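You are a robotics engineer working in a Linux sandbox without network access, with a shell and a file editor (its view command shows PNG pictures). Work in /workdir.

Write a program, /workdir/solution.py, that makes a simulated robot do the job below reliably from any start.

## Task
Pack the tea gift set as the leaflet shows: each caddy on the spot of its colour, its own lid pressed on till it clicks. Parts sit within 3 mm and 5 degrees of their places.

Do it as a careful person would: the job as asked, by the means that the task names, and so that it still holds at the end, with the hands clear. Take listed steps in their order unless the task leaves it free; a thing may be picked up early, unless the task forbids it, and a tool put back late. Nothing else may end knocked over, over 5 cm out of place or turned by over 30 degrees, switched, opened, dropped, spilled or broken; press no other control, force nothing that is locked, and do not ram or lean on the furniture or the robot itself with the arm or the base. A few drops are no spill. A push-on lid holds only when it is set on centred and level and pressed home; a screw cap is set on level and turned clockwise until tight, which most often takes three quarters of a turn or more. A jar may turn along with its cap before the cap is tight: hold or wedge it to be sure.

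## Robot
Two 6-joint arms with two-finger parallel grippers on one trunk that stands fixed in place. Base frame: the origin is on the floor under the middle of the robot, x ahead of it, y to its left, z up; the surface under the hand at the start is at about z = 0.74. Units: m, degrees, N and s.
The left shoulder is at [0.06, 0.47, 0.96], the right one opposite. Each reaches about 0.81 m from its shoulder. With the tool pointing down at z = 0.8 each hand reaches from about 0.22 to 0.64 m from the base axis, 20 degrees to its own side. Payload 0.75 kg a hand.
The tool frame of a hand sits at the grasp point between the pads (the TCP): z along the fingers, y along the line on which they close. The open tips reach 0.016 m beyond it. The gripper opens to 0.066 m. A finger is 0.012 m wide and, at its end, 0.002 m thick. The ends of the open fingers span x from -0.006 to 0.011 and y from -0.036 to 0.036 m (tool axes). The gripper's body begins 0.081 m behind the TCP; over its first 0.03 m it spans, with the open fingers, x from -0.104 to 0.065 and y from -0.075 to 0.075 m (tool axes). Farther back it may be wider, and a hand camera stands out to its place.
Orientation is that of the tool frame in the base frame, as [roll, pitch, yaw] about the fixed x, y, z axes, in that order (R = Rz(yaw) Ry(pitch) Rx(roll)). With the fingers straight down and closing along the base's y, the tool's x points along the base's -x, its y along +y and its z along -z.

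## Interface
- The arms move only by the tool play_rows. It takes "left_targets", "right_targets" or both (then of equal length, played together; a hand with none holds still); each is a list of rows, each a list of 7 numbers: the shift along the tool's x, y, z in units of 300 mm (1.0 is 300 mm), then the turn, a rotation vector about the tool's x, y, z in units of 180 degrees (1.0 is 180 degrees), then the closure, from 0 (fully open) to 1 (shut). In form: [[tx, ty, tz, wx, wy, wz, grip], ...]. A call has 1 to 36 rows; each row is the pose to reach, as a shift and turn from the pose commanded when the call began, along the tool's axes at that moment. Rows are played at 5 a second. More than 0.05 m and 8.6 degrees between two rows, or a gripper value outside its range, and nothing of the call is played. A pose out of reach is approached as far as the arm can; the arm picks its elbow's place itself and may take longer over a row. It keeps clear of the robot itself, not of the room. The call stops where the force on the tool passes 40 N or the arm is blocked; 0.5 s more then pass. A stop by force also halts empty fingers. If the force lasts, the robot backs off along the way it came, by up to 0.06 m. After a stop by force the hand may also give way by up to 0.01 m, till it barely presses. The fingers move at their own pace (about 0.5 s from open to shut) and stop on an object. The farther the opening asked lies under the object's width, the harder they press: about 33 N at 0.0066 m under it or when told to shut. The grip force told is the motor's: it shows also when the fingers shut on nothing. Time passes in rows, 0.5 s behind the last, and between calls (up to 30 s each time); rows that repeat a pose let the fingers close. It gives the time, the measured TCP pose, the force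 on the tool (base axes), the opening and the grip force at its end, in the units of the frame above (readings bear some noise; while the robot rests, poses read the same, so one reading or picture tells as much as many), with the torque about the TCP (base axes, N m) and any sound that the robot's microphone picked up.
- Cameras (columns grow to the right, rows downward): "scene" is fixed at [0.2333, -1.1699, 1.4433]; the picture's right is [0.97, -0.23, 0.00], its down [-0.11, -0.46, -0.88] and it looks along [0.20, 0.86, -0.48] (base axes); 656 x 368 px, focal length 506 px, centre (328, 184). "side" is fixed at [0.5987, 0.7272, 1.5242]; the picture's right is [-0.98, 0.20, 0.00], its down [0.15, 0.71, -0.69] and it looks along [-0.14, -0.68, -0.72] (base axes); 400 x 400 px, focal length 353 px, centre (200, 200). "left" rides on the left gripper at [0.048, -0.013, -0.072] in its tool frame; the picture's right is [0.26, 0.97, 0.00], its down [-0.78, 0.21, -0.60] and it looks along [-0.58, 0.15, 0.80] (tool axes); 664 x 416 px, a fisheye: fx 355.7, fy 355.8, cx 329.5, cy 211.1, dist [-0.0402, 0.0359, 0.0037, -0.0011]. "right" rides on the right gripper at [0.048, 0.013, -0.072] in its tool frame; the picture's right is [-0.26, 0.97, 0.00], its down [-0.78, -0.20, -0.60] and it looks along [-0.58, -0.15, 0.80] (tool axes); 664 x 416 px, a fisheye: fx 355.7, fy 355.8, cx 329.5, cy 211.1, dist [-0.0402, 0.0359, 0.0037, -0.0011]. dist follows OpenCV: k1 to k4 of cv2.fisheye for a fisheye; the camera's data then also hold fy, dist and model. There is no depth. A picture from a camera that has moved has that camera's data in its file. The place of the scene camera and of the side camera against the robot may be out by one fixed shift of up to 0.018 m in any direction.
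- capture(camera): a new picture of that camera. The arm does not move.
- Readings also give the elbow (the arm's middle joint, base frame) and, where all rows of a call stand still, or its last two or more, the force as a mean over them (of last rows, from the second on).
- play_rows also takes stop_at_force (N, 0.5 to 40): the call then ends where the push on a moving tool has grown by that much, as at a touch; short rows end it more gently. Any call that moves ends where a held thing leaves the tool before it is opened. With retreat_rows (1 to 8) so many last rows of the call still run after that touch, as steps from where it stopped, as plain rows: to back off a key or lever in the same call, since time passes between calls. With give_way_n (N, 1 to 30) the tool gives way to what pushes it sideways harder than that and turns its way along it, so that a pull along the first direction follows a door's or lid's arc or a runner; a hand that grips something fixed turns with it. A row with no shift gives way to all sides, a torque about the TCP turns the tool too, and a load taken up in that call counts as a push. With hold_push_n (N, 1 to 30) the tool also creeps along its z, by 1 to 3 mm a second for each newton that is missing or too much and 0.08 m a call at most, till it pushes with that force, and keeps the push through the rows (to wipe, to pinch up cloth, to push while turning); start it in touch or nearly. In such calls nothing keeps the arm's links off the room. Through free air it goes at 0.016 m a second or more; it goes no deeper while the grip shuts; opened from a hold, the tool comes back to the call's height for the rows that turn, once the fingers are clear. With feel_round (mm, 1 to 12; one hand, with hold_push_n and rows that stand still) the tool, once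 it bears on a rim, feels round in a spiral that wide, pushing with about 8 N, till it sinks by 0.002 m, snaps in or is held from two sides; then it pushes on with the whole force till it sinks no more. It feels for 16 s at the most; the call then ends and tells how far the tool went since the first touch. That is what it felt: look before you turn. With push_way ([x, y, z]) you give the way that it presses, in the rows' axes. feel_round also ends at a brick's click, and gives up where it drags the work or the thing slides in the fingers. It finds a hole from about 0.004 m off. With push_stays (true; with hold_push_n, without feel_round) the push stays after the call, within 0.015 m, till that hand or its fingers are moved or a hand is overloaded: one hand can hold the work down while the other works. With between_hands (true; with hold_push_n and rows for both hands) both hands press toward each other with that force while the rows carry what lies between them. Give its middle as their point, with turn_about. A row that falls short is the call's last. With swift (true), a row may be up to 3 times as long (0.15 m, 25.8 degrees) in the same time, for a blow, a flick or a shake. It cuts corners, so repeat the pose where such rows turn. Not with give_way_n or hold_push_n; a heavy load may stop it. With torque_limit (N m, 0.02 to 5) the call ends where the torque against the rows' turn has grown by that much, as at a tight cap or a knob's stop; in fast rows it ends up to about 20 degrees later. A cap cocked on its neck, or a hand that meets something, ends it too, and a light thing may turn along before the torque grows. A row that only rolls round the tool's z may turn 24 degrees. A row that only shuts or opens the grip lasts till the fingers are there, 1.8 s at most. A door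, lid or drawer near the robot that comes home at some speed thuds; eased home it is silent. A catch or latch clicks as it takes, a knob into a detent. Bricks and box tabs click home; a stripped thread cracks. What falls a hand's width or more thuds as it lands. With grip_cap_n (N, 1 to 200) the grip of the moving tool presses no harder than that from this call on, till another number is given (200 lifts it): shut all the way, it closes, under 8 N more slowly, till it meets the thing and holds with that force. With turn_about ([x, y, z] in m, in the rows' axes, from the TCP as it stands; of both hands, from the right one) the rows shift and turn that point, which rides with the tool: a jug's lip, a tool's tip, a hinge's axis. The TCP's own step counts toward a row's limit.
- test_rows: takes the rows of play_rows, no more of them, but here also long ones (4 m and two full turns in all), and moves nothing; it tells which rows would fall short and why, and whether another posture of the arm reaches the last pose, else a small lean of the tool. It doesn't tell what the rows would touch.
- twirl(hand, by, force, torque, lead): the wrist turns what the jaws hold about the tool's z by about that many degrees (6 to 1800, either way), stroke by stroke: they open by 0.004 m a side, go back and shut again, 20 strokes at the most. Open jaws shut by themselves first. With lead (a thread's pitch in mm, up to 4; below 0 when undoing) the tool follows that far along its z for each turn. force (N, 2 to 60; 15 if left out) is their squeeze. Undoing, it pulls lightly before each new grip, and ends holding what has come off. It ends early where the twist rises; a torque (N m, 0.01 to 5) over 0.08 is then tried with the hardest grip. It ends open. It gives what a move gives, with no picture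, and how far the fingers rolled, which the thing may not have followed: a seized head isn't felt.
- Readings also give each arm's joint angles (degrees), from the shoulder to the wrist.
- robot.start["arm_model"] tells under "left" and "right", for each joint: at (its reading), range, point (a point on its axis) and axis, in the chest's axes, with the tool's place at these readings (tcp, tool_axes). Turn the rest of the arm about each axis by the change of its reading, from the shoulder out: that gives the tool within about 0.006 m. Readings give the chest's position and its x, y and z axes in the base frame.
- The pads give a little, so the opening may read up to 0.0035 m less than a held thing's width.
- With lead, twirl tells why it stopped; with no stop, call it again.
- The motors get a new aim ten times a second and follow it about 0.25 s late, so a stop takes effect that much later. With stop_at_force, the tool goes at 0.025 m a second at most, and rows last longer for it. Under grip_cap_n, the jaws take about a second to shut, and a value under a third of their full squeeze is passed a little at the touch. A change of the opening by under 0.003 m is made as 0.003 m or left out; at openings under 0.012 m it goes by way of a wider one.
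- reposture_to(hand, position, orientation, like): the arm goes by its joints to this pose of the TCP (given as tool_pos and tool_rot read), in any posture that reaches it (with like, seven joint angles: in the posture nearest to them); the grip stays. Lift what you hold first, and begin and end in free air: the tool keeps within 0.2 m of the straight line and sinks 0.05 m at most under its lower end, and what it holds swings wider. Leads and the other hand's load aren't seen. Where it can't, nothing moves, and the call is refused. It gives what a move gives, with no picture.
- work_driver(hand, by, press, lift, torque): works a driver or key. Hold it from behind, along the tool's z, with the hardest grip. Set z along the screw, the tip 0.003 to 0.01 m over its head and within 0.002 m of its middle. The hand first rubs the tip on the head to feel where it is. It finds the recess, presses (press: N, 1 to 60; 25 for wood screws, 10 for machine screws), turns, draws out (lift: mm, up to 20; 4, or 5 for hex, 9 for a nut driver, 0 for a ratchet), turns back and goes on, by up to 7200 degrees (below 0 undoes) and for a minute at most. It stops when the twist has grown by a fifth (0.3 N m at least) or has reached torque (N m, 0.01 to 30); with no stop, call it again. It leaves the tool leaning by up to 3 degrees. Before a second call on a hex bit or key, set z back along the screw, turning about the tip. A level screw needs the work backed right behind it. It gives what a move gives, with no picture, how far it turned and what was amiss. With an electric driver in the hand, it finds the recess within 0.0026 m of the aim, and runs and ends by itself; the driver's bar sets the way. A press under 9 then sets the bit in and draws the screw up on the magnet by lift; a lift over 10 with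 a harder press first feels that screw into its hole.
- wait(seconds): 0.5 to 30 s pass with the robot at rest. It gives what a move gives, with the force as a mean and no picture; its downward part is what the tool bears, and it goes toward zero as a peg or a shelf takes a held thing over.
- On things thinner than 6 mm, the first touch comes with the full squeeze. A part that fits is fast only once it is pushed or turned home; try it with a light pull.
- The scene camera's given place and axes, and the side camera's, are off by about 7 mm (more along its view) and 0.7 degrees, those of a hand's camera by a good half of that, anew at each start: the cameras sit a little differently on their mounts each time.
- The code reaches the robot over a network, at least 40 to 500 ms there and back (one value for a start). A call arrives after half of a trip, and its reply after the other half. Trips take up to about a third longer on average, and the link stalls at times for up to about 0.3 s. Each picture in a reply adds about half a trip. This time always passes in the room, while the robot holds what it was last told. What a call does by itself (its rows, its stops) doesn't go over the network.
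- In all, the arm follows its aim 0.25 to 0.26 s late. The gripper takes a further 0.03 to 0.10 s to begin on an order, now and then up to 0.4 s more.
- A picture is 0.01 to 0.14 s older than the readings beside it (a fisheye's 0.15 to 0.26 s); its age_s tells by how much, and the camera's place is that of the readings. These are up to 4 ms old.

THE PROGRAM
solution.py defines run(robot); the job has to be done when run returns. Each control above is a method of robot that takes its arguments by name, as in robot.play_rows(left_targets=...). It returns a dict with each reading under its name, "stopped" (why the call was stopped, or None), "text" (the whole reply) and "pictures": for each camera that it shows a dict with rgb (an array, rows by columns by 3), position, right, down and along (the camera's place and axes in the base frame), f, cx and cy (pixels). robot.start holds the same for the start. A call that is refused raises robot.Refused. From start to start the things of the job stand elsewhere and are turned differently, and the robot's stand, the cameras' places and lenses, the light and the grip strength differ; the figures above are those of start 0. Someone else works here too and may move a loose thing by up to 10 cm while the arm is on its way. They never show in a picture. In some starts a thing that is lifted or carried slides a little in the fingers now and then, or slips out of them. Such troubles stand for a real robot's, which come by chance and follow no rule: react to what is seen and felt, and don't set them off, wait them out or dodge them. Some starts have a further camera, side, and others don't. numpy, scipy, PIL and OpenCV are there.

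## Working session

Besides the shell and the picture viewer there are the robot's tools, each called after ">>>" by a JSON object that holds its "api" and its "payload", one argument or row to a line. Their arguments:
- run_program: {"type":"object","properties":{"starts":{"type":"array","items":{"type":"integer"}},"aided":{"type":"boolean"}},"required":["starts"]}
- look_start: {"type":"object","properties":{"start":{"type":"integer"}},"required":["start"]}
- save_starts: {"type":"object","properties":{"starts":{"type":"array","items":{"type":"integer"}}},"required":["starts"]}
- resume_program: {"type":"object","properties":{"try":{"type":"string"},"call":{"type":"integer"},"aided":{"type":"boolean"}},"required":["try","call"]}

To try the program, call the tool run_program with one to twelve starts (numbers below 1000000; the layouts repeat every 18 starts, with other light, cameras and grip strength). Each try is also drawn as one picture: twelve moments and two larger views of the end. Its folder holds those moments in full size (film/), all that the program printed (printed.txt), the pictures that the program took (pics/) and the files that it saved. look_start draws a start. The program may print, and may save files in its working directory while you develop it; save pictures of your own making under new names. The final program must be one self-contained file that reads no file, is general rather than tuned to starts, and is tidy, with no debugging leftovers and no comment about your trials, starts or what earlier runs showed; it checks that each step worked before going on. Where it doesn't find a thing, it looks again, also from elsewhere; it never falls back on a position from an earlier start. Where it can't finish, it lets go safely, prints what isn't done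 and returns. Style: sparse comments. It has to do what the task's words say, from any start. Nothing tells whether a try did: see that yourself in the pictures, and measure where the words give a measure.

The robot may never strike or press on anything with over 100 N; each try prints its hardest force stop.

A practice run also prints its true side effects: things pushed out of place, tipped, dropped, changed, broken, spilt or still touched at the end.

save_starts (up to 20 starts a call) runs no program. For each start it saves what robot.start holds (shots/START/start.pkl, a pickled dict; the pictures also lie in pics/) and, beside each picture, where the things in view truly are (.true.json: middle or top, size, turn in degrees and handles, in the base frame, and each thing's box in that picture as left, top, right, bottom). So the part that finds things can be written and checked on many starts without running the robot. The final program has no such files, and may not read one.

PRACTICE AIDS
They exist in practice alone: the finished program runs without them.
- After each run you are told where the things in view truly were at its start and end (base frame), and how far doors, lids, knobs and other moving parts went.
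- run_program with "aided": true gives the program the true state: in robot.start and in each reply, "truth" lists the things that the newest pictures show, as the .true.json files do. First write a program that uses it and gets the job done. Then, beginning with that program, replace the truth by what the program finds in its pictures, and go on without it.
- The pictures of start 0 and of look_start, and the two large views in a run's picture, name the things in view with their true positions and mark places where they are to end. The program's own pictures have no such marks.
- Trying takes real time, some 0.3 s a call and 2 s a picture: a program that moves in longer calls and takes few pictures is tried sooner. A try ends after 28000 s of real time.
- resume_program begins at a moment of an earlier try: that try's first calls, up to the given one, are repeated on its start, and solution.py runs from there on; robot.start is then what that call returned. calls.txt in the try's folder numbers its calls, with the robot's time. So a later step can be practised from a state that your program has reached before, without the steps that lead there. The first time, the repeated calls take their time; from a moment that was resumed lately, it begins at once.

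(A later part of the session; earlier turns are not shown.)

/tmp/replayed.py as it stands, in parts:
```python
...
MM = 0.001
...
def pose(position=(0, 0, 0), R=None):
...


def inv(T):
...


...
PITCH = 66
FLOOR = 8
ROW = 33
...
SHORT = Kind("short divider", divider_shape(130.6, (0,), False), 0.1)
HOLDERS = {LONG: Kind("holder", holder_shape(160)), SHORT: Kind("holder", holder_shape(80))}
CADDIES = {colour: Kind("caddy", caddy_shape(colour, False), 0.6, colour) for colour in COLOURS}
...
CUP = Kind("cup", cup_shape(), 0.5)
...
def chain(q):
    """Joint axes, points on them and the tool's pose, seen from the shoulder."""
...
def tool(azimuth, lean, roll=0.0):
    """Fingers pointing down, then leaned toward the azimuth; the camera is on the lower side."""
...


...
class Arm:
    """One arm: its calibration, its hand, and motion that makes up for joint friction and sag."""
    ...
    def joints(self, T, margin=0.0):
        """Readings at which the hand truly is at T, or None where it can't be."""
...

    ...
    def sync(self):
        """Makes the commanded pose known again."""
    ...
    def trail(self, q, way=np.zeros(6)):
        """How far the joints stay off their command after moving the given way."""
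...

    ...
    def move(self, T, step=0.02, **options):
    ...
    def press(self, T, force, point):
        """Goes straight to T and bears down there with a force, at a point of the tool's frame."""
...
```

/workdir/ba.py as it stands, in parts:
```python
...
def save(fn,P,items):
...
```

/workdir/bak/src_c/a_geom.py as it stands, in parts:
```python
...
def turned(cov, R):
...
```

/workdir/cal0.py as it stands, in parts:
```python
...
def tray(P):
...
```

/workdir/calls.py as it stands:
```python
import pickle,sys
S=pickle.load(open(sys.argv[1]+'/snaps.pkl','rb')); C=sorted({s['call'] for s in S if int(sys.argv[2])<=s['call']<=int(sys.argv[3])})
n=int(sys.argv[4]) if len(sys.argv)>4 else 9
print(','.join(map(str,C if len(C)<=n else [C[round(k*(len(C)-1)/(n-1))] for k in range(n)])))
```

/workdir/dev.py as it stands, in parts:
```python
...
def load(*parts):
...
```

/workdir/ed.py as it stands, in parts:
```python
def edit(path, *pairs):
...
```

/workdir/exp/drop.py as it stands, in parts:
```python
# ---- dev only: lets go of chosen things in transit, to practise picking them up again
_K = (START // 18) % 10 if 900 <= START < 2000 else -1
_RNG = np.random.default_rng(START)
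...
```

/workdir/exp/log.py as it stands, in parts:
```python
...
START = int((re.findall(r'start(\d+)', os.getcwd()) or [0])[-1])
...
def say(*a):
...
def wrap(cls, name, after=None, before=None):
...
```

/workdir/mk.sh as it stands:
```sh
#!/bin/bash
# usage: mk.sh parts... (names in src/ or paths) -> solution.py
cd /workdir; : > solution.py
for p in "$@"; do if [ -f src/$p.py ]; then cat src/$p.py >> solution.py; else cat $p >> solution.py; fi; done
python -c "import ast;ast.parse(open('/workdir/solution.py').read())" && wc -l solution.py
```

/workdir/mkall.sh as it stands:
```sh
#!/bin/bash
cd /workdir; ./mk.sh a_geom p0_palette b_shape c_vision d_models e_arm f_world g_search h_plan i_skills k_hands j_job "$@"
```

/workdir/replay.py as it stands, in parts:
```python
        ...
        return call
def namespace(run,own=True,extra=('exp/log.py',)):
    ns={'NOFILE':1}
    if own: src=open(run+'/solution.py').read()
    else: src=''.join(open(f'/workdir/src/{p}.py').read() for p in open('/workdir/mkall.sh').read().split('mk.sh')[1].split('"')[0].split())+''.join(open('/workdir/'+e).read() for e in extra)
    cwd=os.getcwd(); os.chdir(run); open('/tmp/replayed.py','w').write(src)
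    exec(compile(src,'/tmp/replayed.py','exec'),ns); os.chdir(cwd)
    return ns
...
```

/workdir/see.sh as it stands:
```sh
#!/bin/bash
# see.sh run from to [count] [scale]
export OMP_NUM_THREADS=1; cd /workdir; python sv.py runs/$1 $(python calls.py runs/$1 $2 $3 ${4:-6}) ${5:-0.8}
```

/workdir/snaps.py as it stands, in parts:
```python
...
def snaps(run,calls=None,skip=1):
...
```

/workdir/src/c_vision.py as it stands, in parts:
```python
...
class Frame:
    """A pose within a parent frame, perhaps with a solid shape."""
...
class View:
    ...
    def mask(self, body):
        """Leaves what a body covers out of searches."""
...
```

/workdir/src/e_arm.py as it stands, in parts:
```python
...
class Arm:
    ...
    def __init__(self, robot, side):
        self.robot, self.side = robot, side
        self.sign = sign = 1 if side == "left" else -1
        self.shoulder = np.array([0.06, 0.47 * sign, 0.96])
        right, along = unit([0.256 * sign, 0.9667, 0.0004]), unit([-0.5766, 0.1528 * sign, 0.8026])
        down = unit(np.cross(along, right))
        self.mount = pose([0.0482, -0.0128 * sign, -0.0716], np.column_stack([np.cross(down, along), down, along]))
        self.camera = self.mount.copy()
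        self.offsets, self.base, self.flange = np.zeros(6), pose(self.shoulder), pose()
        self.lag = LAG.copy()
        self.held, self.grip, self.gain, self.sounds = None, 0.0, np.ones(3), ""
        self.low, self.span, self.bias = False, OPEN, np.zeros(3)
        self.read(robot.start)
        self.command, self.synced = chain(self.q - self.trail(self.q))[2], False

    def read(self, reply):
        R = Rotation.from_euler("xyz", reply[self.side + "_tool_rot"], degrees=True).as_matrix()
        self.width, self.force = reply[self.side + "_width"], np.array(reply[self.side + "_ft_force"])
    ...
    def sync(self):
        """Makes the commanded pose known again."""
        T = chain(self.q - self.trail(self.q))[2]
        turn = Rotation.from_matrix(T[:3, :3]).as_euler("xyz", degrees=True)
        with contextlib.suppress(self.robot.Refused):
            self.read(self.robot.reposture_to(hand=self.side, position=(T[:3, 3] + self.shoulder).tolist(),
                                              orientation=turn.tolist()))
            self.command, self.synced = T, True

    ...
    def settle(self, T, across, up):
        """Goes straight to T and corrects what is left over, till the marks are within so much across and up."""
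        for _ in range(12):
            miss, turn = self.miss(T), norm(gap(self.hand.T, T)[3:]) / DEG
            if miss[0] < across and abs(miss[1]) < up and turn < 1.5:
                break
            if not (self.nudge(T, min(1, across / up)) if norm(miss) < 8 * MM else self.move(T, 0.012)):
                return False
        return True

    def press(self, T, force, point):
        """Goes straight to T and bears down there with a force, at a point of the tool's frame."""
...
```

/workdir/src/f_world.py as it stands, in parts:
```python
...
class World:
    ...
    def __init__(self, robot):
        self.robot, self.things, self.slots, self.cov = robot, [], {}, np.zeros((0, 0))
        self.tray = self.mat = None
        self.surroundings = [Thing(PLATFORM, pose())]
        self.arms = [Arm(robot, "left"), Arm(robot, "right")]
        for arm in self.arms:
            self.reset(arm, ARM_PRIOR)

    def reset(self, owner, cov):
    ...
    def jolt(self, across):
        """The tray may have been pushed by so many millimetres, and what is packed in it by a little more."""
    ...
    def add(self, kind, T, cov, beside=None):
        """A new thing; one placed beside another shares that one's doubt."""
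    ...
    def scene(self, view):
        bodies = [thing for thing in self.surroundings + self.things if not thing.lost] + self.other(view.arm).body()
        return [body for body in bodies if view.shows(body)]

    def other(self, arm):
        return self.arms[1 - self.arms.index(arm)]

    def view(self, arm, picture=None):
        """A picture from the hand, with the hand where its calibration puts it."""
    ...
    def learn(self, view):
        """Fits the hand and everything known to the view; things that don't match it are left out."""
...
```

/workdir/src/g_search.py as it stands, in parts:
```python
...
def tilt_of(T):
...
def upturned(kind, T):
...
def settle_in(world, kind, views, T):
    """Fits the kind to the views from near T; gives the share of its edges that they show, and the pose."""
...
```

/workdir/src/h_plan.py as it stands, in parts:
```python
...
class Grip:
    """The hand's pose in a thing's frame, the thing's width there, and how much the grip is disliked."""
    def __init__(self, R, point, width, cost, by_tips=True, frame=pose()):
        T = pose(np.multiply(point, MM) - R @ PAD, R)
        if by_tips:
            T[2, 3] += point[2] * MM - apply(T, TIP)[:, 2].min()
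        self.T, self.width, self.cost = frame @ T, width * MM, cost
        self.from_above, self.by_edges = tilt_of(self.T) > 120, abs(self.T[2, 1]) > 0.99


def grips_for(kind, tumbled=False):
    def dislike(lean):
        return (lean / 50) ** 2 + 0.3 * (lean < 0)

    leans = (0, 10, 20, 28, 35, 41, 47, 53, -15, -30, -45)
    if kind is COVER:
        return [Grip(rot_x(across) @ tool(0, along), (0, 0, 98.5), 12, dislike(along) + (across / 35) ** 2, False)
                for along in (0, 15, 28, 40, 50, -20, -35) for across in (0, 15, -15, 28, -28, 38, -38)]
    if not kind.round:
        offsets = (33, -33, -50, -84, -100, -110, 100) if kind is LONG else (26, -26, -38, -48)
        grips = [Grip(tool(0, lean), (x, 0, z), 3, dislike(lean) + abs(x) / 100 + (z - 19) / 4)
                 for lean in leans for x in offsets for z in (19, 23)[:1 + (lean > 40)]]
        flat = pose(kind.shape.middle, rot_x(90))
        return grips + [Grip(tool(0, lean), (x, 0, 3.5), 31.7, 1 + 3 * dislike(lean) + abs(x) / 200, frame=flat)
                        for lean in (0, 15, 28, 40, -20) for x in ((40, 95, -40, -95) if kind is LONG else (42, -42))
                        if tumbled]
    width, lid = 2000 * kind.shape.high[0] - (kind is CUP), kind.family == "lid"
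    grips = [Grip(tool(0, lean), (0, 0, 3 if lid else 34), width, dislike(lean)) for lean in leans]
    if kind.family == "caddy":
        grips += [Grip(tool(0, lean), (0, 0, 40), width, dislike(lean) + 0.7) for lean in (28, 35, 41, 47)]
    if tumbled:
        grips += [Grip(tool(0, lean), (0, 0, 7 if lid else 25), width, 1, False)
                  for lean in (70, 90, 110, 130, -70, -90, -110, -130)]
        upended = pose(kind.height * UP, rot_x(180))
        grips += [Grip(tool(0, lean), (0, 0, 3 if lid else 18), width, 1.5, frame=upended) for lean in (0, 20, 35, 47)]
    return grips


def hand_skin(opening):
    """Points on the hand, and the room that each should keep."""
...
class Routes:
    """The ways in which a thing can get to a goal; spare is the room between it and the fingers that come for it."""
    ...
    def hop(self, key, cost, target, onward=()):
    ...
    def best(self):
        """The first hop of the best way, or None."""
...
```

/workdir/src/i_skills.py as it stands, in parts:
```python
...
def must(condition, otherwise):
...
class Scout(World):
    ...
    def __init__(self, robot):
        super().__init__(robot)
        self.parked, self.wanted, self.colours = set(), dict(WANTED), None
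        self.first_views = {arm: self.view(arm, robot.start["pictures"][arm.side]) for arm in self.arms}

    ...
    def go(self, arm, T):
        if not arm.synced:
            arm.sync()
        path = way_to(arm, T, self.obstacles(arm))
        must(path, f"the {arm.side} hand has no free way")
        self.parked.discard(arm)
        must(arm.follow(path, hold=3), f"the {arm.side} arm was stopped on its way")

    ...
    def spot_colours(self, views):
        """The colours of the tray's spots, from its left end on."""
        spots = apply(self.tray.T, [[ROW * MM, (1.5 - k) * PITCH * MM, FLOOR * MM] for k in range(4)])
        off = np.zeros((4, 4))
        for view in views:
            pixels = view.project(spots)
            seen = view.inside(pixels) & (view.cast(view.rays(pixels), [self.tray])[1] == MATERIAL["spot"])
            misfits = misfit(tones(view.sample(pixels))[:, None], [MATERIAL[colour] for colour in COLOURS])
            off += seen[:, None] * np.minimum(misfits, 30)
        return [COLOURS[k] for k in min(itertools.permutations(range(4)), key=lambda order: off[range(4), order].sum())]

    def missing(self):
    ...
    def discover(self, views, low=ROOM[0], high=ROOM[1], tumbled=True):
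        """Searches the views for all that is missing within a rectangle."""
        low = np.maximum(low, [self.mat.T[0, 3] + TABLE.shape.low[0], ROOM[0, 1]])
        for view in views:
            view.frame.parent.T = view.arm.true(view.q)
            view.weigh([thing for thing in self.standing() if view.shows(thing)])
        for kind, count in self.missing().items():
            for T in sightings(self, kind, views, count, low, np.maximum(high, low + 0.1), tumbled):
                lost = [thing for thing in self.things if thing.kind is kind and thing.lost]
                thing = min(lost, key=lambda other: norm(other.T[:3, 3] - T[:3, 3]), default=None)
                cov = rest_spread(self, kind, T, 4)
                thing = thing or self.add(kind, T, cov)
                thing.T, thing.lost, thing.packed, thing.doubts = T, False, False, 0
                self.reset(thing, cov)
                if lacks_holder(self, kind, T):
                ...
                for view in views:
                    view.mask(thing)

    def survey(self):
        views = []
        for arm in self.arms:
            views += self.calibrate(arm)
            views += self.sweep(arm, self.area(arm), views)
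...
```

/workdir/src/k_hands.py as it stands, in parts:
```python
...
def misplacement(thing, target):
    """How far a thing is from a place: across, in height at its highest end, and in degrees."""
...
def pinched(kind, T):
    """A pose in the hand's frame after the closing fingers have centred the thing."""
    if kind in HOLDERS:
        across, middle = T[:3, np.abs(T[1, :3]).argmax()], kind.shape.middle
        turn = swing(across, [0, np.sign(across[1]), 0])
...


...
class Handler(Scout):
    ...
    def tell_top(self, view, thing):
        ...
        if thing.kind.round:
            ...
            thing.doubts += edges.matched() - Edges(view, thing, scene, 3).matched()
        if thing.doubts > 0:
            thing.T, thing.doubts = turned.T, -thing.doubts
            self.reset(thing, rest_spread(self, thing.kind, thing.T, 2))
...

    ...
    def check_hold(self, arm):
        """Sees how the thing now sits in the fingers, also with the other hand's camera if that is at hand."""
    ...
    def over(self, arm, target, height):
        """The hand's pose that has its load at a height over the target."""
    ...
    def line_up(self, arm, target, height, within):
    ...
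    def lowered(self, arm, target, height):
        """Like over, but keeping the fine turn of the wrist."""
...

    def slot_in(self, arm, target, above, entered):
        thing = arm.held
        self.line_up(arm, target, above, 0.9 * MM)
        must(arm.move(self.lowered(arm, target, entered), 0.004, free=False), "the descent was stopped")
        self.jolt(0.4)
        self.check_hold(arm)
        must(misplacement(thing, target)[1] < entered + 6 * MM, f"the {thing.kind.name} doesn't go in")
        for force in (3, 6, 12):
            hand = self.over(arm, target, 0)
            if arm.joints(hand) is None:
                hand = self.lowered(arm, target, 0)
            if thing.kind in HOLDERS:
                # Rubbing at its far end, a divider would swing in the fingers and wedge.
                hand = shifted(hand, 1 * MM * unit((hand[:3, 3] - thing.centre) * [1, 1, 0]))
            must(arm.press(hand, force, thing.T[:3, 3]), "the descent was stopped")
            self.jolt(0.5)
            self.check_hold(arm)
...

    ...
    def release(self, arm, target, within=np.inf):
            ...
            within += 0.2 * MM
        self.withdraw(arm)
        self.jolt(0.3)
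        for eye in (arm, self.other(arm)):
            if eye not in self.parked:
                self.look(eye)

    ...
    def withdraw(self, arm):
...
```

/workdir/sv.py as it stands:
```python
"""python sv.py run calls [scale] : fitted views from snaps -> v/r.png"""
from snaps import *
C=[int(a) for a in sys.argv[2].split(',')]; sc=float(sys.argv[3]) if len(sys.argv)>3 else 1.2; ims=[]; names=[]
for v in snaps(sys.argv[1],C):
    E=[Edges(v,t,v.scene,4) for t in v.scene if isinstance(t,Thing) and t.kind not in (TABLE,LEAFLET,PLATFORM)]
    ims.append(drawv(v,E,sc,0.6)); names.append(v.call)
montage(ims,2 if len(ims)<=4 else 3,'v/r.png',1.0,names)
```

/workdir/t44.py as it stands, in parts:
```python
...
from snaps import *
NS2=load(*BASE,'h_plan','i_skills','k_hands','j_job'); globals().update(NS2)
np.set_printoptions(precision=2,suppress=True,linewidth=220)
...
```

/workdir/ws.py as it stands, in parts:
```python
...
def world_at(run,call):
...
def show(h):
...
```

```bash
cd /workdir && cat src/g_search.py; awk -F'[][ ]' '$2>=240 && $2<=320' runs/030_start2031/dev.txt | grep -v -E "MAT|truth|vantage|AUDIT|settle|jaws" | cut -c1-160 | head -30
```

```text
# ---------------------------------------------------------------- finding things

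ROOM = np.array([(0.26, -0.68), (0.84, 0.62)])


def lattice(low, high, step):
    return np.stack(np.meshgrid(*(np.arange(a, b, step) for a, b in zip(low, high))), -1).reshape(-1, 2)


def overhang(mat, places):
    """How far places lie outside the mat, and the outward direction."""
    local = (places - mat.T[:2, 3]) @ mat.T[:2, :2]
    outside = (local - np.clip(local, MAT.shape.low[:2], MAT.shape.high[:2])) @ mat.T[:2, :2].T
    return np.linalg.norm(outside, axis=-1), unit(outside)


def level_poses(places, yaws, z=MAT_Z):
    poses = np.repeat([pose(R=rot_z(yaw)) for yaw in yaws], len(places), 0)
    poses[:, :2, 3], poses[:, 2, 3] = np.tile(places, (len(yaws), 1)), z
    return poses


def over_tray(tray, places):
    return np.all(np.abs((places - tray.T[:2, 3]) @ tray.T[:2, :2]) < [0.068, 0.134], -1)


def ground(world, places):
    """The height of the table, the mat or the tray's floor."""
    return np.where(overhang(world.mat, places)[0] > 0, TABLE_Z, MAT_Z + FLOOR * MM * over_tray(world.tray, places))


def standing_poses(kind, world, places):
    """Round things on their foot: level, or leaning over the mat's edge."""
    out, direction = overhang(world.mat, places)
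    foot = kind.shape.cones[0, 4]
    leaning = (out > 0) & (out < foot)
    tilt = leaning * np.arcsin((MAT_Z - TABLE_Z) / (foot + out))
    poses = level_poses(places, [0], np.where(leaning, MAT_Z - out * np.tan(tilt), ground(world, places)))
    poses[:, :3, :3] = Rotation.from_rotvec(np.cross(UP, np.pad(direction, ((0, 0), (0, 1)))) * tilt[:, None]).as_matrix()
    return poses


def lying_poses(kind, world, places):
    lying = pose(R=rot_y(87 if kind is CUP else 90))
    yaws = range(0, 360, 20)
    return level_poses(places, yaws, np.tile(ground(world, places), len(yaws)) + 23.7 * MM) @ lying @ pose(-kind.shape.middle)


def tilt_of(T):
    return angle(T[:3, 2], UP)


def aligned(kind, target, T):
    """The pose that looks the same as target and is nearest to T."""
    if kind.round:
        return pose(target[:3, 3], swing(T[:3, 2], target[:3, 2]) @ T[:3, :3])
    return target if target[:3, 0] @ T[:3, 0] > 0 else target @ pose(R=rot_z(180))


def upturned(kind, T):
    return T @ pose(kind.shape.middle, rot_x(180)) @ pose(-kind.shape.middle)


def rest_spread(world, kind, T, across):
    """How uncertain a resting pose is; a thing that stands on flat ground can only be off along it."""
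    edge = overhang(world.mat, T[:2, 3] + 0.018 * DIRECTIONS[44:56, :2])[0] if kind.round else np.zeros(1)
    if edge.max() > 0 and edge.min() < 0.013 and tilt_of(T) < 45:
        return spread(across, across, 2.5, 7, 7, 1)
    if tilt_of(T) > 2.5 or (kind is not TRAY and T[2, 3] > ground(world, T[:2, 3]) + 2.5 * MM):
        return spread(across, across, 3, *[8 if kind.round else 4] * 3)
    return spread(across, across, 0.15, 0.1, 0.1, 1 if kind.round else across)


def candidates(world, kind, low, high):
    """Sets of poses in which the kind may rest within a rectangle, the likelier set first."""
    if kind is TRAY or kind is COVER:
        yield level_poses(lattice(low, high, 0.014), range(0, 360 if kind is TRAY else 180, 8))
    elif not kind.round:
        places = lattice(low, high, 0.005)
        yield level_poses(places[overhang(world.mat, places)[0] == 0], range(0, 180, 10))
    else:
        yield standing_poses(kind, world, lattice(low, high, 0.005))
        if kind.family != "lid":
            yield lying_poses(kind, world, lattice(low, high, 0.009))


def tumbled_poses(kind, views, low, high):
    """Poses of any tilt and height that the views bear out, bred in niches so that they stay varied; the best first."""
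    count, shape = int(5e5 * np.prod(high - low)), kind.shape
    middles = RANDOM.uniform((*low, TABLE_Z), (*high, MAT_Z + 0.065 + kind.height / 2), (count, 3))
    turns = Rotation.random(count, RANDOM)
    if kind is COVER:
        turns = Rotation.from_rotvec(turns.as_rotvec() * [0.15, 0.15, 1])
    for step in (12, 8, 6, 4, 3, 2, 0):
        poses = np.tile(np.eye(4), (len(middles), 1, 1))
        poses[:, :3, :3], poses[:, :3, 3] = turns.as_matrix(), middles - turns.apply(shape.middle)
        possible = (poses[:, 2, :3] @ shape.skin(1).T).min(1) + poses[:, 2, 3] > TABLE_Z - 4 * MM
        possible &= (poses[:, 2, 2] > 0.85) | (kind is not COVER)
        order = np.argsort(np.where(possible, -agreement(views, shape, poses, 1 + step // 3, 400), 1))[:5000]
        niches = np.column_stack([np.round(middles[order] / 0.04), (poses[order, :3, 2] @ DIRECTIONS[::3].T).argmax(1)])
        best = order[np.sort(np.unique(niches, axis=0, return_index=True)[1])[:120]]
        steps = RANDOM.normal(size=(len(best) * 50, 6)) * np.tile(np.linspace(0, step, 50), len(best))[:, None]
        middles = middles[best.repeat(50)] + steps[:, :3] * MM
        turns = Rotation.from_rotvec(steps[:, 3:] * 2 * DEG) * turns[best.repeat(50)]
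    return poses[best]


def sharpen(views, kind, T):
    """The best-fitting level pose in the close neighbourhood of T."""
    for step in (3 * MM, 1.2 * MM):
        near = level_poses(lattice((-2 * step,) * 2, (2.1 * step,) * 2, step) * [2, 1], np.arange(-3, 4) * step * 500, 0)
        T = T @ near[agreement(views, kind.shape, T @ near).argmax()]
    return T


def taken(points, others):
    """Which points lie within other things."""
    inside = np.zeros(len(points), bool)
    for other in others:
        if other.kind not in (TABLE, MAT, TRAY, *HOLDERS.values()):
            inside |= other.shape.distance(apply(inv(other.world), points)) < 6 * MM
    return inside


def lacks_holder(world, kind, T):
    """Whether a divider at T stands on the mat, as only a holder lets it, and no holder is known there."""
    standing = kind in HOLDERS and tilt_of(T) < 3 and abs(T[2, 3] - MAT_Z) < 3 * MM
    return standing and all(norm(holder.T[:3, 3] - T[:3, 3]) > 0.03 for holder in world.all("holder"))


def settle_in(world, kind, views, T):
    """Fits the kind to the views from near T; gives the share of its edges that they show, and the pose."""
    thing = Thing(kind, T if kind.round else sharpen(views, kind, T))
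    showing = [view for view in views if view.shows(thing) and norm(view.eye - thing.centre) < 0.5]
    reach = min(22, 3 + 1.8 / min([norm(view.eye - thing.centre) for view in showing], default=1))
    bodies = [thing, Frame(pose(), thing, HOLDERS[kind].shape)] if lacks_holder(world, kind, T) else [thing]
    scene = bodies + world.standing()
    if kind is TRAY:
        # The tray is sought before the camera's tilt and height are known.
        edges, _ = fit(showing, [thing], {thing: 30}, [thing], spread(15, 15, 20, 5, 5, 5))
    else:
        edges, _ = fit(showing, scene, dict.fromkeys(bodies, reach), [thing], rest_spread(world, kind, thing.T, 4))
    if kind.round and tilt_of(thing.T) < 45 and overhang(world.mat, thing.T[:2, 3])[0] > 0:
        thing.T = standing_poses(kind, world, thing.T[None, :2, 3])[0]
        edges, _ = fit(showing, scene, {thing: 5}, [thing], spread(2, 2, 1, 3, 3, 1))
    return sum(edge.matched(1.8) for edge in edges) / (sum(edge.expected for edge in edges) + 15), thing.T


def likeliest(kind, views, T):
    """The kind's colour variant that the views bear out best at T."""
    variants = next((kinds.values() for kinds in (CADDIES, CLOSED, LIDS) if kind in kinds.values()), [kind])
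    return max(variants, key=lambda variant: agreement(views, variant.shape, T[None])[0])


def sightings(world, kind, views, count, low, high, tumbled=False):
    """Up to count poses within a rectangle at which both colours and edges show a thing of the kind, the best first."""
    found = []

    def try_out(T, handicap=0.0):
        share, T = settle_in(world, kind, views, T)
        colours = agreement(views, kind.shape, T[None])[0]
        if (colours > 0.05 or kind not in HOLDERS) and likeliest(kind, views, T) is kind:
            found.append((share + colours - handicap, share, T))

    def enough(least):
        return sum(share > least for _, share, _ in found) >= count

    def vacant(poses):
        return poses[~taken(poses[:, :3, :3] @ kind.shape.middle + poses[:, :3, 3], world.standing())]

    for poses in map(vacant, candidates(world, kind, low, high)):
        if len(poses) > 5000:
            poses = poses[np.argsort(-agreement(views, kind.shape, poses, 6))[:4000]]
        middles, scores = poses[:, :3, :3] @ kind.shape.middle + poses[:, :3, 3], agreement(views, kind.shape, poses)
        for _ in range(2 * count + 2):
            if np.any(scores > 0.005) and not enough(0.8):
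                best = scores.argmax()
                scores[np.linalg.norm(middles - middles[best], axis=1) < 0.03] = -1
                try_out(poses[best])
        if enough(0.72):
            break
    if tumbled and not enough(0.8):
        for T in vacant(tumbled_poses(kind, views, low, high))[:12]:
            try_out(T, 0.08)
    if tumbled and found and kind in HOLDERS:
        for shift, turned in itertools.product((0, -0.02, 0.02), (True, False)):
            T = max(found, key=lambda f: f[0])[2] @ pose([shift, 0, 0])
            try_out(upturned(kind, T) if turned else T, 0.08)
    best = []
    for _, share, T in sorted(found, key=lambda f: -f[0]):
        apart = all(norm(apply(T, kind.shape.middle) - apply(other, kind.shape.middle)) > 0.03 for other in best)
        if apart and share > (0.45 if world.tray else 0.7):
            best.append(T)
    return best[:count]
[246 600s]  released 92/104 off [ 0.  -0.1  0.1 -0.   0.  -0. ] est-true [ 2.  -0.1 -0.3] tilt 0.0/0
[246 600s] SITS green caddy [0.1 0.  0. ] 92/104 est-true [ 2.  -0.1 -0.4] tilt 0.0/0
[246 600s] PICK black caddy left lean 0 x 4 cost 1.7  open 64 tilt 0 relay [328.  82. 749.] at [344. 299. 778.] q [-32.  16. 125.   1.  36.  -3.]
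[248 606s] TROUBLE something has moved
[254 618s] FOUND [('cup', 445, 242, 0)] missing [] 1s
[259 638s] PICK black caddy left lean 10 x 2 cost 1.8  open 64 tilt 0 relay [328.  82. 749.] at [344. 299. 778.] q [-32.  12. 133.   2.  22.  -4.]
[262 649s] TROUBLE something has moved
[268 663s] FOUND [('cup', 445, 242, 0)] missing [] 1s
[273 683s] PICK black caddy left lean 0 x 4 cost 1.8  open 64 tilt 0 relay [378.  82. 749.] at [344. 298. 779.] q [-32.  16. 125.   1.  36.  -3.]
[276 695s]  watch 65/71 moved [ 0.   0.3 -0.  -0.   0.  -0. ] est-true [1.3 1.1 0.5] tilt 0.1/0
[278 699s] TROUBLE something has moved
[286 718s] FOUND [('cup', 445, 242, 0)] missing [] 1s
[291 737s] PICK black caddy left lean 0 x 4 cost 2.0  open 64 tilt 0 relay [378.  82. 749.] at [344. 298. 779.] q [-32.  16. 125.   1.  36.  -3.]
[294 749s]  watch 68/71 moved [ 0. -0. -0. -0.  0. -0.] est-true [1.2 1.  0.6] tilt 0.2/0
[296 753s] TROUBLE something has moved
[304 770s] FOUND [('cup', 444, 242, 0)] missing [] 1s
[309 789s] PICK black caddy left lean 0 x 4 cost 2.2  open 64 tilt 0 relay [328.  82. 749.] at [344. 299. 779.] q [-32.  16. 125.   1.  36.  -3.]
[312 801s]  watch 66/71 moved [ 0.  -0.1 -0.  -0.   0.  -0. ] est-true [1.7 1.  0.8] tilt 0.3/0
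[314 804s]  watch 77/83 moved [-0.1  0.  -0.  -0.1  0.1 -0. ] est-true [1.6 1.  0.7] tilt 0.4/0
[317 811s] STOP play_rows stopped in row 5 (left hand): the held thing left the tool; the commanded pose is now the measured one
[317 811s] TEXT stopped in row 5 (left hand): the held thing left the tool; the commanded pose is now the measured one
[317 811s] TROUBLE the lift was stopped
```

```bash
cd /workdir && ./see.sh 030_start2031 246 248 1 1.2; cp v/r.png v/r1.png;  ./see.sh 030_start2031 276 278 1 1.2; python3 -c "
from PIL import Image
a=Image.open('/workdir/v/r1.png');b=Image.open('/workdir/v/r.png');print(a.size)
a=a.crop((0,0,797,499));b=b.crop((0,0,797,499))
c=Image.new('RGB',(1594,499));c.paste(a,(0,0));c.paste(b,(797,0));c.save('/workdir/v/r2.png')"
```

```text
(1196, 748)Traceback (most recent call last):
  File "/workdir/calls.py", line 4, in <module>
    print(','.join(map(str,C if len(C)<=n else [C[round(k*(len(C)-1)/(n-1))] for k in range(n)])))
                                                        ~~~~~~~~~~~~^^~~~~
ZeroDivisionError: division by zero
Traceback (most recent call last):
  File "/workdir/sv.py", line 3, in <module>
    C=[int(a) for a in sys.argv[2].split(',')]; sc=float(sys.argv[3]) if len(sys.argv)>3 else 1.2; ims=[]; names=[]
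       ~~~^^^
ValueError: invalid literal for int() with base 10: '1.2'
Traceback (most recent call last):
  File "/workdir/calls.py", line 4, in <module>
    print(','.join(map(str,C if len(C)<=n else [C[round(k*(len(C)-1)/(n-1))] for k in range(n)])))
                                                        ~~~~~~~~~~~~^^~~~~
ZeroDivisionError: division by zero
Traceback (most recent call last):
  File "/workdir/sv.py", line 3, in <module>
    C=[int(a) for a in sys.argv[2].split(',')]; sc=float(sys.argv[3]) if len(sys.argv)>3 else 1.2; ims=[]; names=[]
       ~~~^^^
ValueError: invalid literal for int() with base 10: '1.2'
```

View /workdir/v/r2.png

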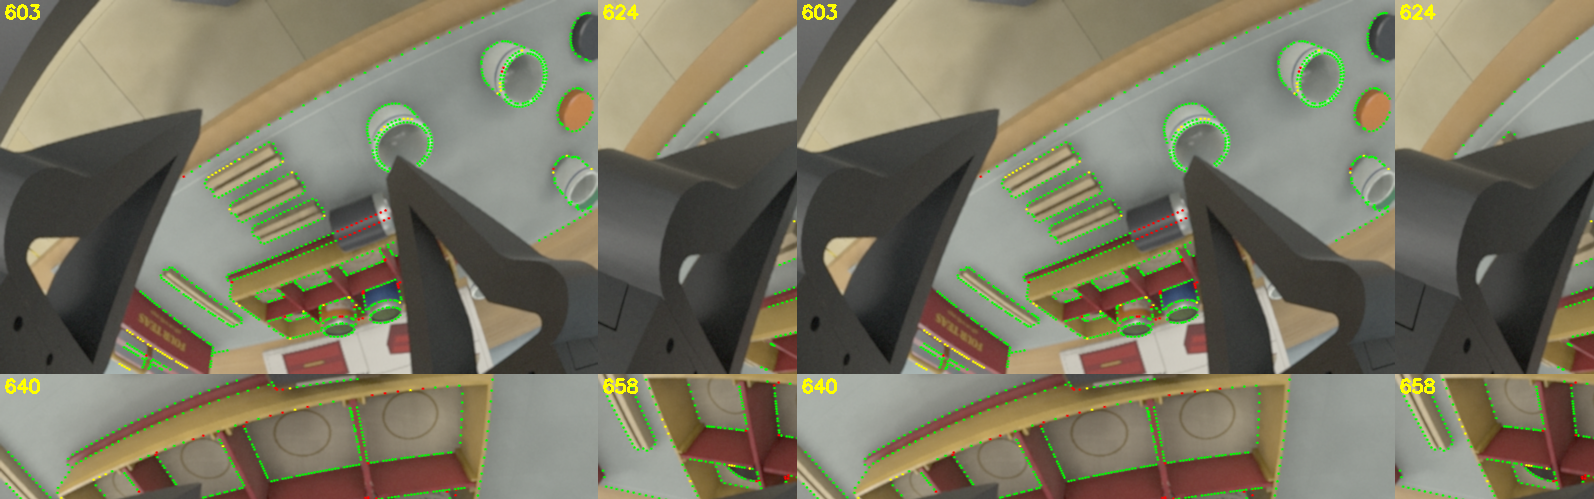

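```bash
cd /workdir && export OMP_NUM_THREADS=1; python sv.py runs/030_start2031 248,278 1.0; python3 - <<'EOF'
import pickle
S=pickle.load(open('/workdir/runs/030_start2031/snaps.pkl','rb'))
for s in S:
    if s['call'] in (248,262,276,278,296): print(s['call'],[(k,e,m,(T[:2,3]*1e3).round().tolist()) for k,T,e,m,h,p,l in s['things'] if k=='CUP' and e])
EOF
```

```text
248 [('CUP', 125, 9, [438.0, 192.0]), ('CUP', 7, 7, [358.0, 192.0]), ('CUP', 55, 50, [599.0, 192.0])]
262 [('CUP', 8, 7, [589.0, 449.0]), ('CUP', 127, 18, [448.0, 251.0]), ('CUP', 23, 16, [358.0, 192.0]), ('CUP', 51, 48, [598.0, 192.0])]
276 [('CUP', 151, 32, [446.0, 250.0]), ('CUP', 9, 9, [358.0, 192.0]), ('CUP', 50, 44, [598.0, 192.0])]
278 [('CUP', 146, 18, [446.0, 250.0]), ('CUP', 51, 47, [598.0, 192.0])]
296 [('CUP', 143, 21, [445.0, 249.0]), ('CUP', 50, 48, [598.0, 192.0])]
```

View /workdir/v/r.png

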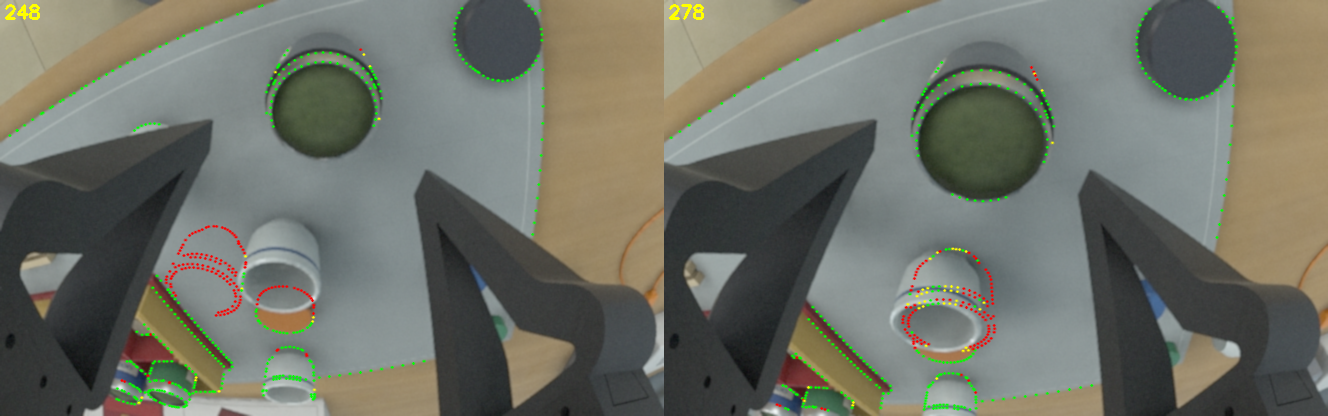

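```bash
cd /workdir && export OMP_NUM_THREADS=1; python3 - <<'EOF'
import pickle,numpy as np
S=pickle.load(open('/workdir/runs/030_start2031/snaps.pkl','rb'))
for s in S:
    if 248<=s['call']<=276: print(s['call'],s['side'],[(e,m,(T[:3,3]*1e3).round().tolist(),l) for k,T,e,m,h,p,l in s['things'] if k=='CUP' and abs(T[0,3]-.44)<.03])
L=pickle.load(open('/workdir/runs/030_start2031/calls.pkl','rb'))[1]
print([(t['name'],t['centre']) for t in L[253][2]['truth'] if 'cup' in t['name']])
EOF
python sv.py runs/030_start2031 256,259 1.0
```

```text
248 left [(125, 9, [438.0, 192.0, 749.0], False)]
250 left [(0, 0, [438.0, 192.0, 749.0], True)]
252 left [(0, 0, [438.0, 192.0, 749.0], True)]
254 left [(0, 0, [438.0, 192.0, 749.0], True)]
256 left [(15, 13, [449.0, 251.0, 749.0], False)]
259 right [(18, 13, [448.0, 251.0, 749.0], False)]
262 left [(127, 18, [448.0, 251.0, 749.0], False)]
264 left [(0, 0, [448.0, 251.0, 749.0], True)]
266 left [(0, 0, [448.0, 251.0, 749.0], True)]
268 left [(0, 0, [448.0, 251.0, 749.0], True)]
270 left [(0, 0, [445.0, 242.0, 749.0], False)]
273 right [(16, 11, [446.0, 250.0, 749.0], False)]
276 left [(151, 32, [446.0, 250.0, 749.0], False)]
[('tea cup', [0.605, 0.195, 0.773]), ('tea cup', [0.6, 0.474, 0.764]), ('tea cup', [0.452, 0.245, 0.773]), ('tea cup', [0.365, 0.195, 0.773])]
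```

View /workdir/v/r.png

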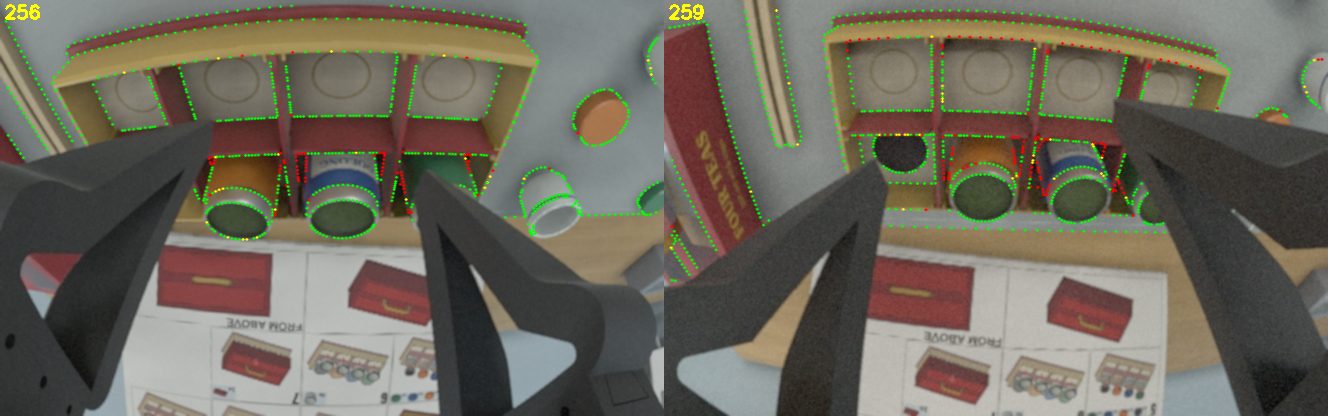

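```bash
cd /workdir && cat > e2.py <<'EOF'
from ed import edit
edit('e_arm',
'''                self.command, self.synced = chain(self.q - self.trail(self.q))[2], False
                return False
        return True
''','''                # A stop resets the commanded poses of both arms.
                for arm in (self, self.mate):
                    arm.read(self.reply)
                    arm.lose_track()
                return False
        return True
''',
'''        self.command, self.synced = chain(self.q - self.trail(self.q))[2], False

    def read(''','''        self.lose_track()

    def lose_track(self):
        """Guesses the commanded pose from the readings."""
        self.command, self.synced = chain(self.q - self.trail(self.q))[2], False

    def read(''',
'''        self.robot, self.side = robot, side
''','''        self.robot, self.side, self.mate = robot, side, None
''',
'''        """Makes the commanded pose known again."""
        T = ''','''        """Makes the commanded pose known again."""
        if self.synced:
            return
        T = ''',
'''and turn < 1.5:
                break
''','''and turn < 1.5:
                return True
''',
'''else self.move(T, 0.012)):
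                return False
        return True
''','''else self.move(T, 0.012)):
                return False
        self.synced = False
        return True
''')
edit('f_world',
'''        self.arms = [Arm(robot, "left"), Arm(robot, "right")]
        for arm in self.arms:
''','''        self.arms = [Arm(robot, "left"), Arm(robot, "right")]
        for arm, mate in zip(self.arms, self.arms[::-1]):
            arm.mate = mate
''',
'''    def other(self, arm):
        return self.arms[1 - self.arms.index(arm)]

''','',
'self.other(view.arm)','view.arm.mate')
edit('i_skills',
'''        if not arm.synced:
            arm.sync()
''','''        arm.sync()
''',
'''        for kind, count in self.missing().items():
''','''        missing = self.missing()
        for kind, count in missing.items():
''',
'''                    view.mask(thing)

''','''                    view.mask(thing)
        if self.missing() != missing:
            for view in views:
                self.learn(view)

''',
'''        for view in views:
            self.learn(view)
        self.colours''','''        self.colours''')
edit('h_plan',
'''        self.from_above, self.by_edges = tilt_of(self.T) > 120, abs(self.T[2, 1]) > 0.99
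''','''        self.from_above, self.by_edges = tilt_of(self.T) > 120, by_tips and abs(self.T[2, 1]) > 0.99
''',
'''for lean in (0, 20, 35, 47)]
''','''for lean in (0, 20, 35, 47)]
        # What has rolled against a wall can only be taken by its ends.
        rim, length = kind.shape.cones[0, 4] / MM - 6, kind.height / MM
        grips += [Grip(tool(0, 90, roll), (-rim, 0, length / 2), length, 2, False) for roll in (90, -90)]
''')
edit('g_search',
'''        share, T = settle_in(world, kind, views, T)
''','''        share, T = settle_in(world, kind, views, T if can_rest(kind, T) else upturned(kind, T))
''',
'''def rest_spread(''','''def can_rest(kind, T):
    """No fall leaves a divider standing on its head."""
    return kind.round or tilt_of(T) < 160


def rest_spread(''')
edit('k_hands',
'''    if kind in HOLDERS:
        across, middle''','''    if kind in HOLDERS or kind.round and abs(T[1, 2]) > 0.9:
        across, middle''',
'''        if thing.doubts > 0:
''','''        if thing.doubts > 0 and can_rest(thing.kind, turned.T):
''',
('    def slot_in(','            must(arm.press(hand, force'),
'''    def slot_in(self, arm, target, above, entered):
        thing = arm.held
        # Rubbing at the end far from the fingers, a divider would swing in them and wedge.
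        side = np.sign((inv(target.world) @ arm.hand.T)[0, 3]) * (thing.kind in HOLDERS)
        nearer = Frame(pose([0.8 * MM * side, 0, 0]), target)
        entry, leeway = (nearer, 4 * MM) if thing.kind is SHORT else (target, 6 * MM)
        self.line_up(arm, entry, above, 0.9 * MM)
        must(arm.move(self.lowered(arm, entry, entered), 0.004, free=False), "the descent was stopped")
        self.jolt(0.4)
        self.check_hold(arm)
        must(misplacement(thing, target)[1] < entered + leeway, f"the {thing.kind.name} doesn't go in")
        for force in (3, 6, 12):
            hand = self.over(arm, nearer, 0)
            if arm.joints(hand) is None:
                hand = self.lowered(arm, nearer, 0)
''',
'''            self.withdraw(arm)
        arm.low = False

    def tidy''','''            self.withdraw(arm)
        arm.low = False
        arm.sync()

    def tidy''')
import re
for p in ('src/h_plan.py','src/i_skills.py','src/k_hands.py','src/j_job.py','exp/log.py','exp/drop.py'):
    s=open(p).read(); s=re.sub(r'\b(?:self|world|self\.world|w)\.other\(([\w.]+)\)',r'\1.mate',s); s=s.replace('self.giver.mate','giver.mate'); open(p,'w').write(s)
edit('exp/drop.py',
'''_K = (START // 18) % 10 if 900 <= START < 2000 else -1''','''_K = (START // 18) % 10 if 900 <= START < 2000 or 4000 <= START < 5000 else -1
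if 4000 <= START < 5000:
    _ENDED = set()
    def _ends_only(r, b, res, *a):
        ends = {k: v for k, v in r.here.items() if abs(k[1].T[2, 1]) > .99}
        if r.thing.kind.round and ends and r.thing not in _ENDED: r.here = ends; say('DROP ends only', len(ends))
    wrap(Routes, '__init__', after=_ends_only)
    wrap(Handler, 'pick', after=lambda w, b, r, th, hop: abs(hop.grip.T[2, 1]) > .99 and _ENDED.add(th))''')
EOF
python3 e2.py && grep -n "\.mate\|other(" src/*.py | cut -c1-150; cat > t74.py <<'EOF'
from ws import *
w=world_at('runs/030_start2032',640)
th=[t for t in w.things if t.kind is CADDIES['black']][0]
goal=w.tray.T@pose(np.multiply([ROW,-1.5*PITCH,FLOOR],MM))
for g in grips_for(th.kind,True)[-2:]+grips_for(CUP,True)[-1:]: print(g.T.round(4),g.width,g.by_edges,g.from_above)
t=time.process_time(); r=Routes(w,th,goal); print(len(r.here),len(r.there),show(r.best()),time.process_time()-t)
print([(k[0].side,round(v[0],2),round(k[1].width,3)) for k,v in r.here.items()])
EOF
OMP_NUM_THREADS=1 python t74.py | head -30
```

```text
src/e_arm.py:69:        self.robot, self.side, self.mate = robot, side, None
src/e_arm.py:170:                for arm in (self, self.mate):
src/f_world.py:43:            arm.mate = mate
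src/f_world.py:86:        bodies = [thing for thing in self.surroundings + self.things if not thing.lost] + view.arm.mate.body()
src/h_plan.py:258:    taker, obstacles = giver.mate, Obstacles(world.standing(thing))
src/h_plan.py:345:            taker = giver.mate
src/i_skills.py:64:        other = arm.mate
src/i_skills.py:68:        self.park(arm.mate)
src/i_skills.py:93:        other = eye.mate
src/k_hands.py:108:        thing, taker, obstacles = giver.held, giver.mate, Obstacles(self.standing())
src/k_hands.py:132:        thing, helper = arm.held, arm.mate
src/k_hands.py:167:                self.vantage(arm.mate, thing)
src/k_hands.py:288:        for eye in (arm, arm.mate):
[[-0.      0.      1.     -0.0298]
 [ 1.      0.      0.     -0.0043]
 [-0.      1.     -0.      0.0286]
 [ 0.      0.      0.      1.    ]] 0.0572 False False
[[-0.     -0.      1.     -0.0298]
 [-1.      0.      0.      0.0043]
 [-0.     -1.     -0.      0.0286]
 [ 0.      0.      0.      1.    ]] 0.0572 False False
[[-0.     -0.      1.     -0.0219]
 [-1.      0.      0.      0.0043]
 [-0.     -1.     -0.      0.0234]
 [ 0.      0.      0.      1.    ]] 0.04685 False False
2 11 left lean 90 cost 3.4 open 66 final False onward 0 target [403. 160. 773.] tilt 90 2.0870480209999998
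[('left', np.float64(0.06), np.float64(0.057)), ('left', np.float64(0.12), np.float64(0.057))]
```

```bash
cd /workdir && ./mkall.sh exp/log.py exp/drop.py && python3 -m py_compile solution.py
```

```text
2617 solution.py
```

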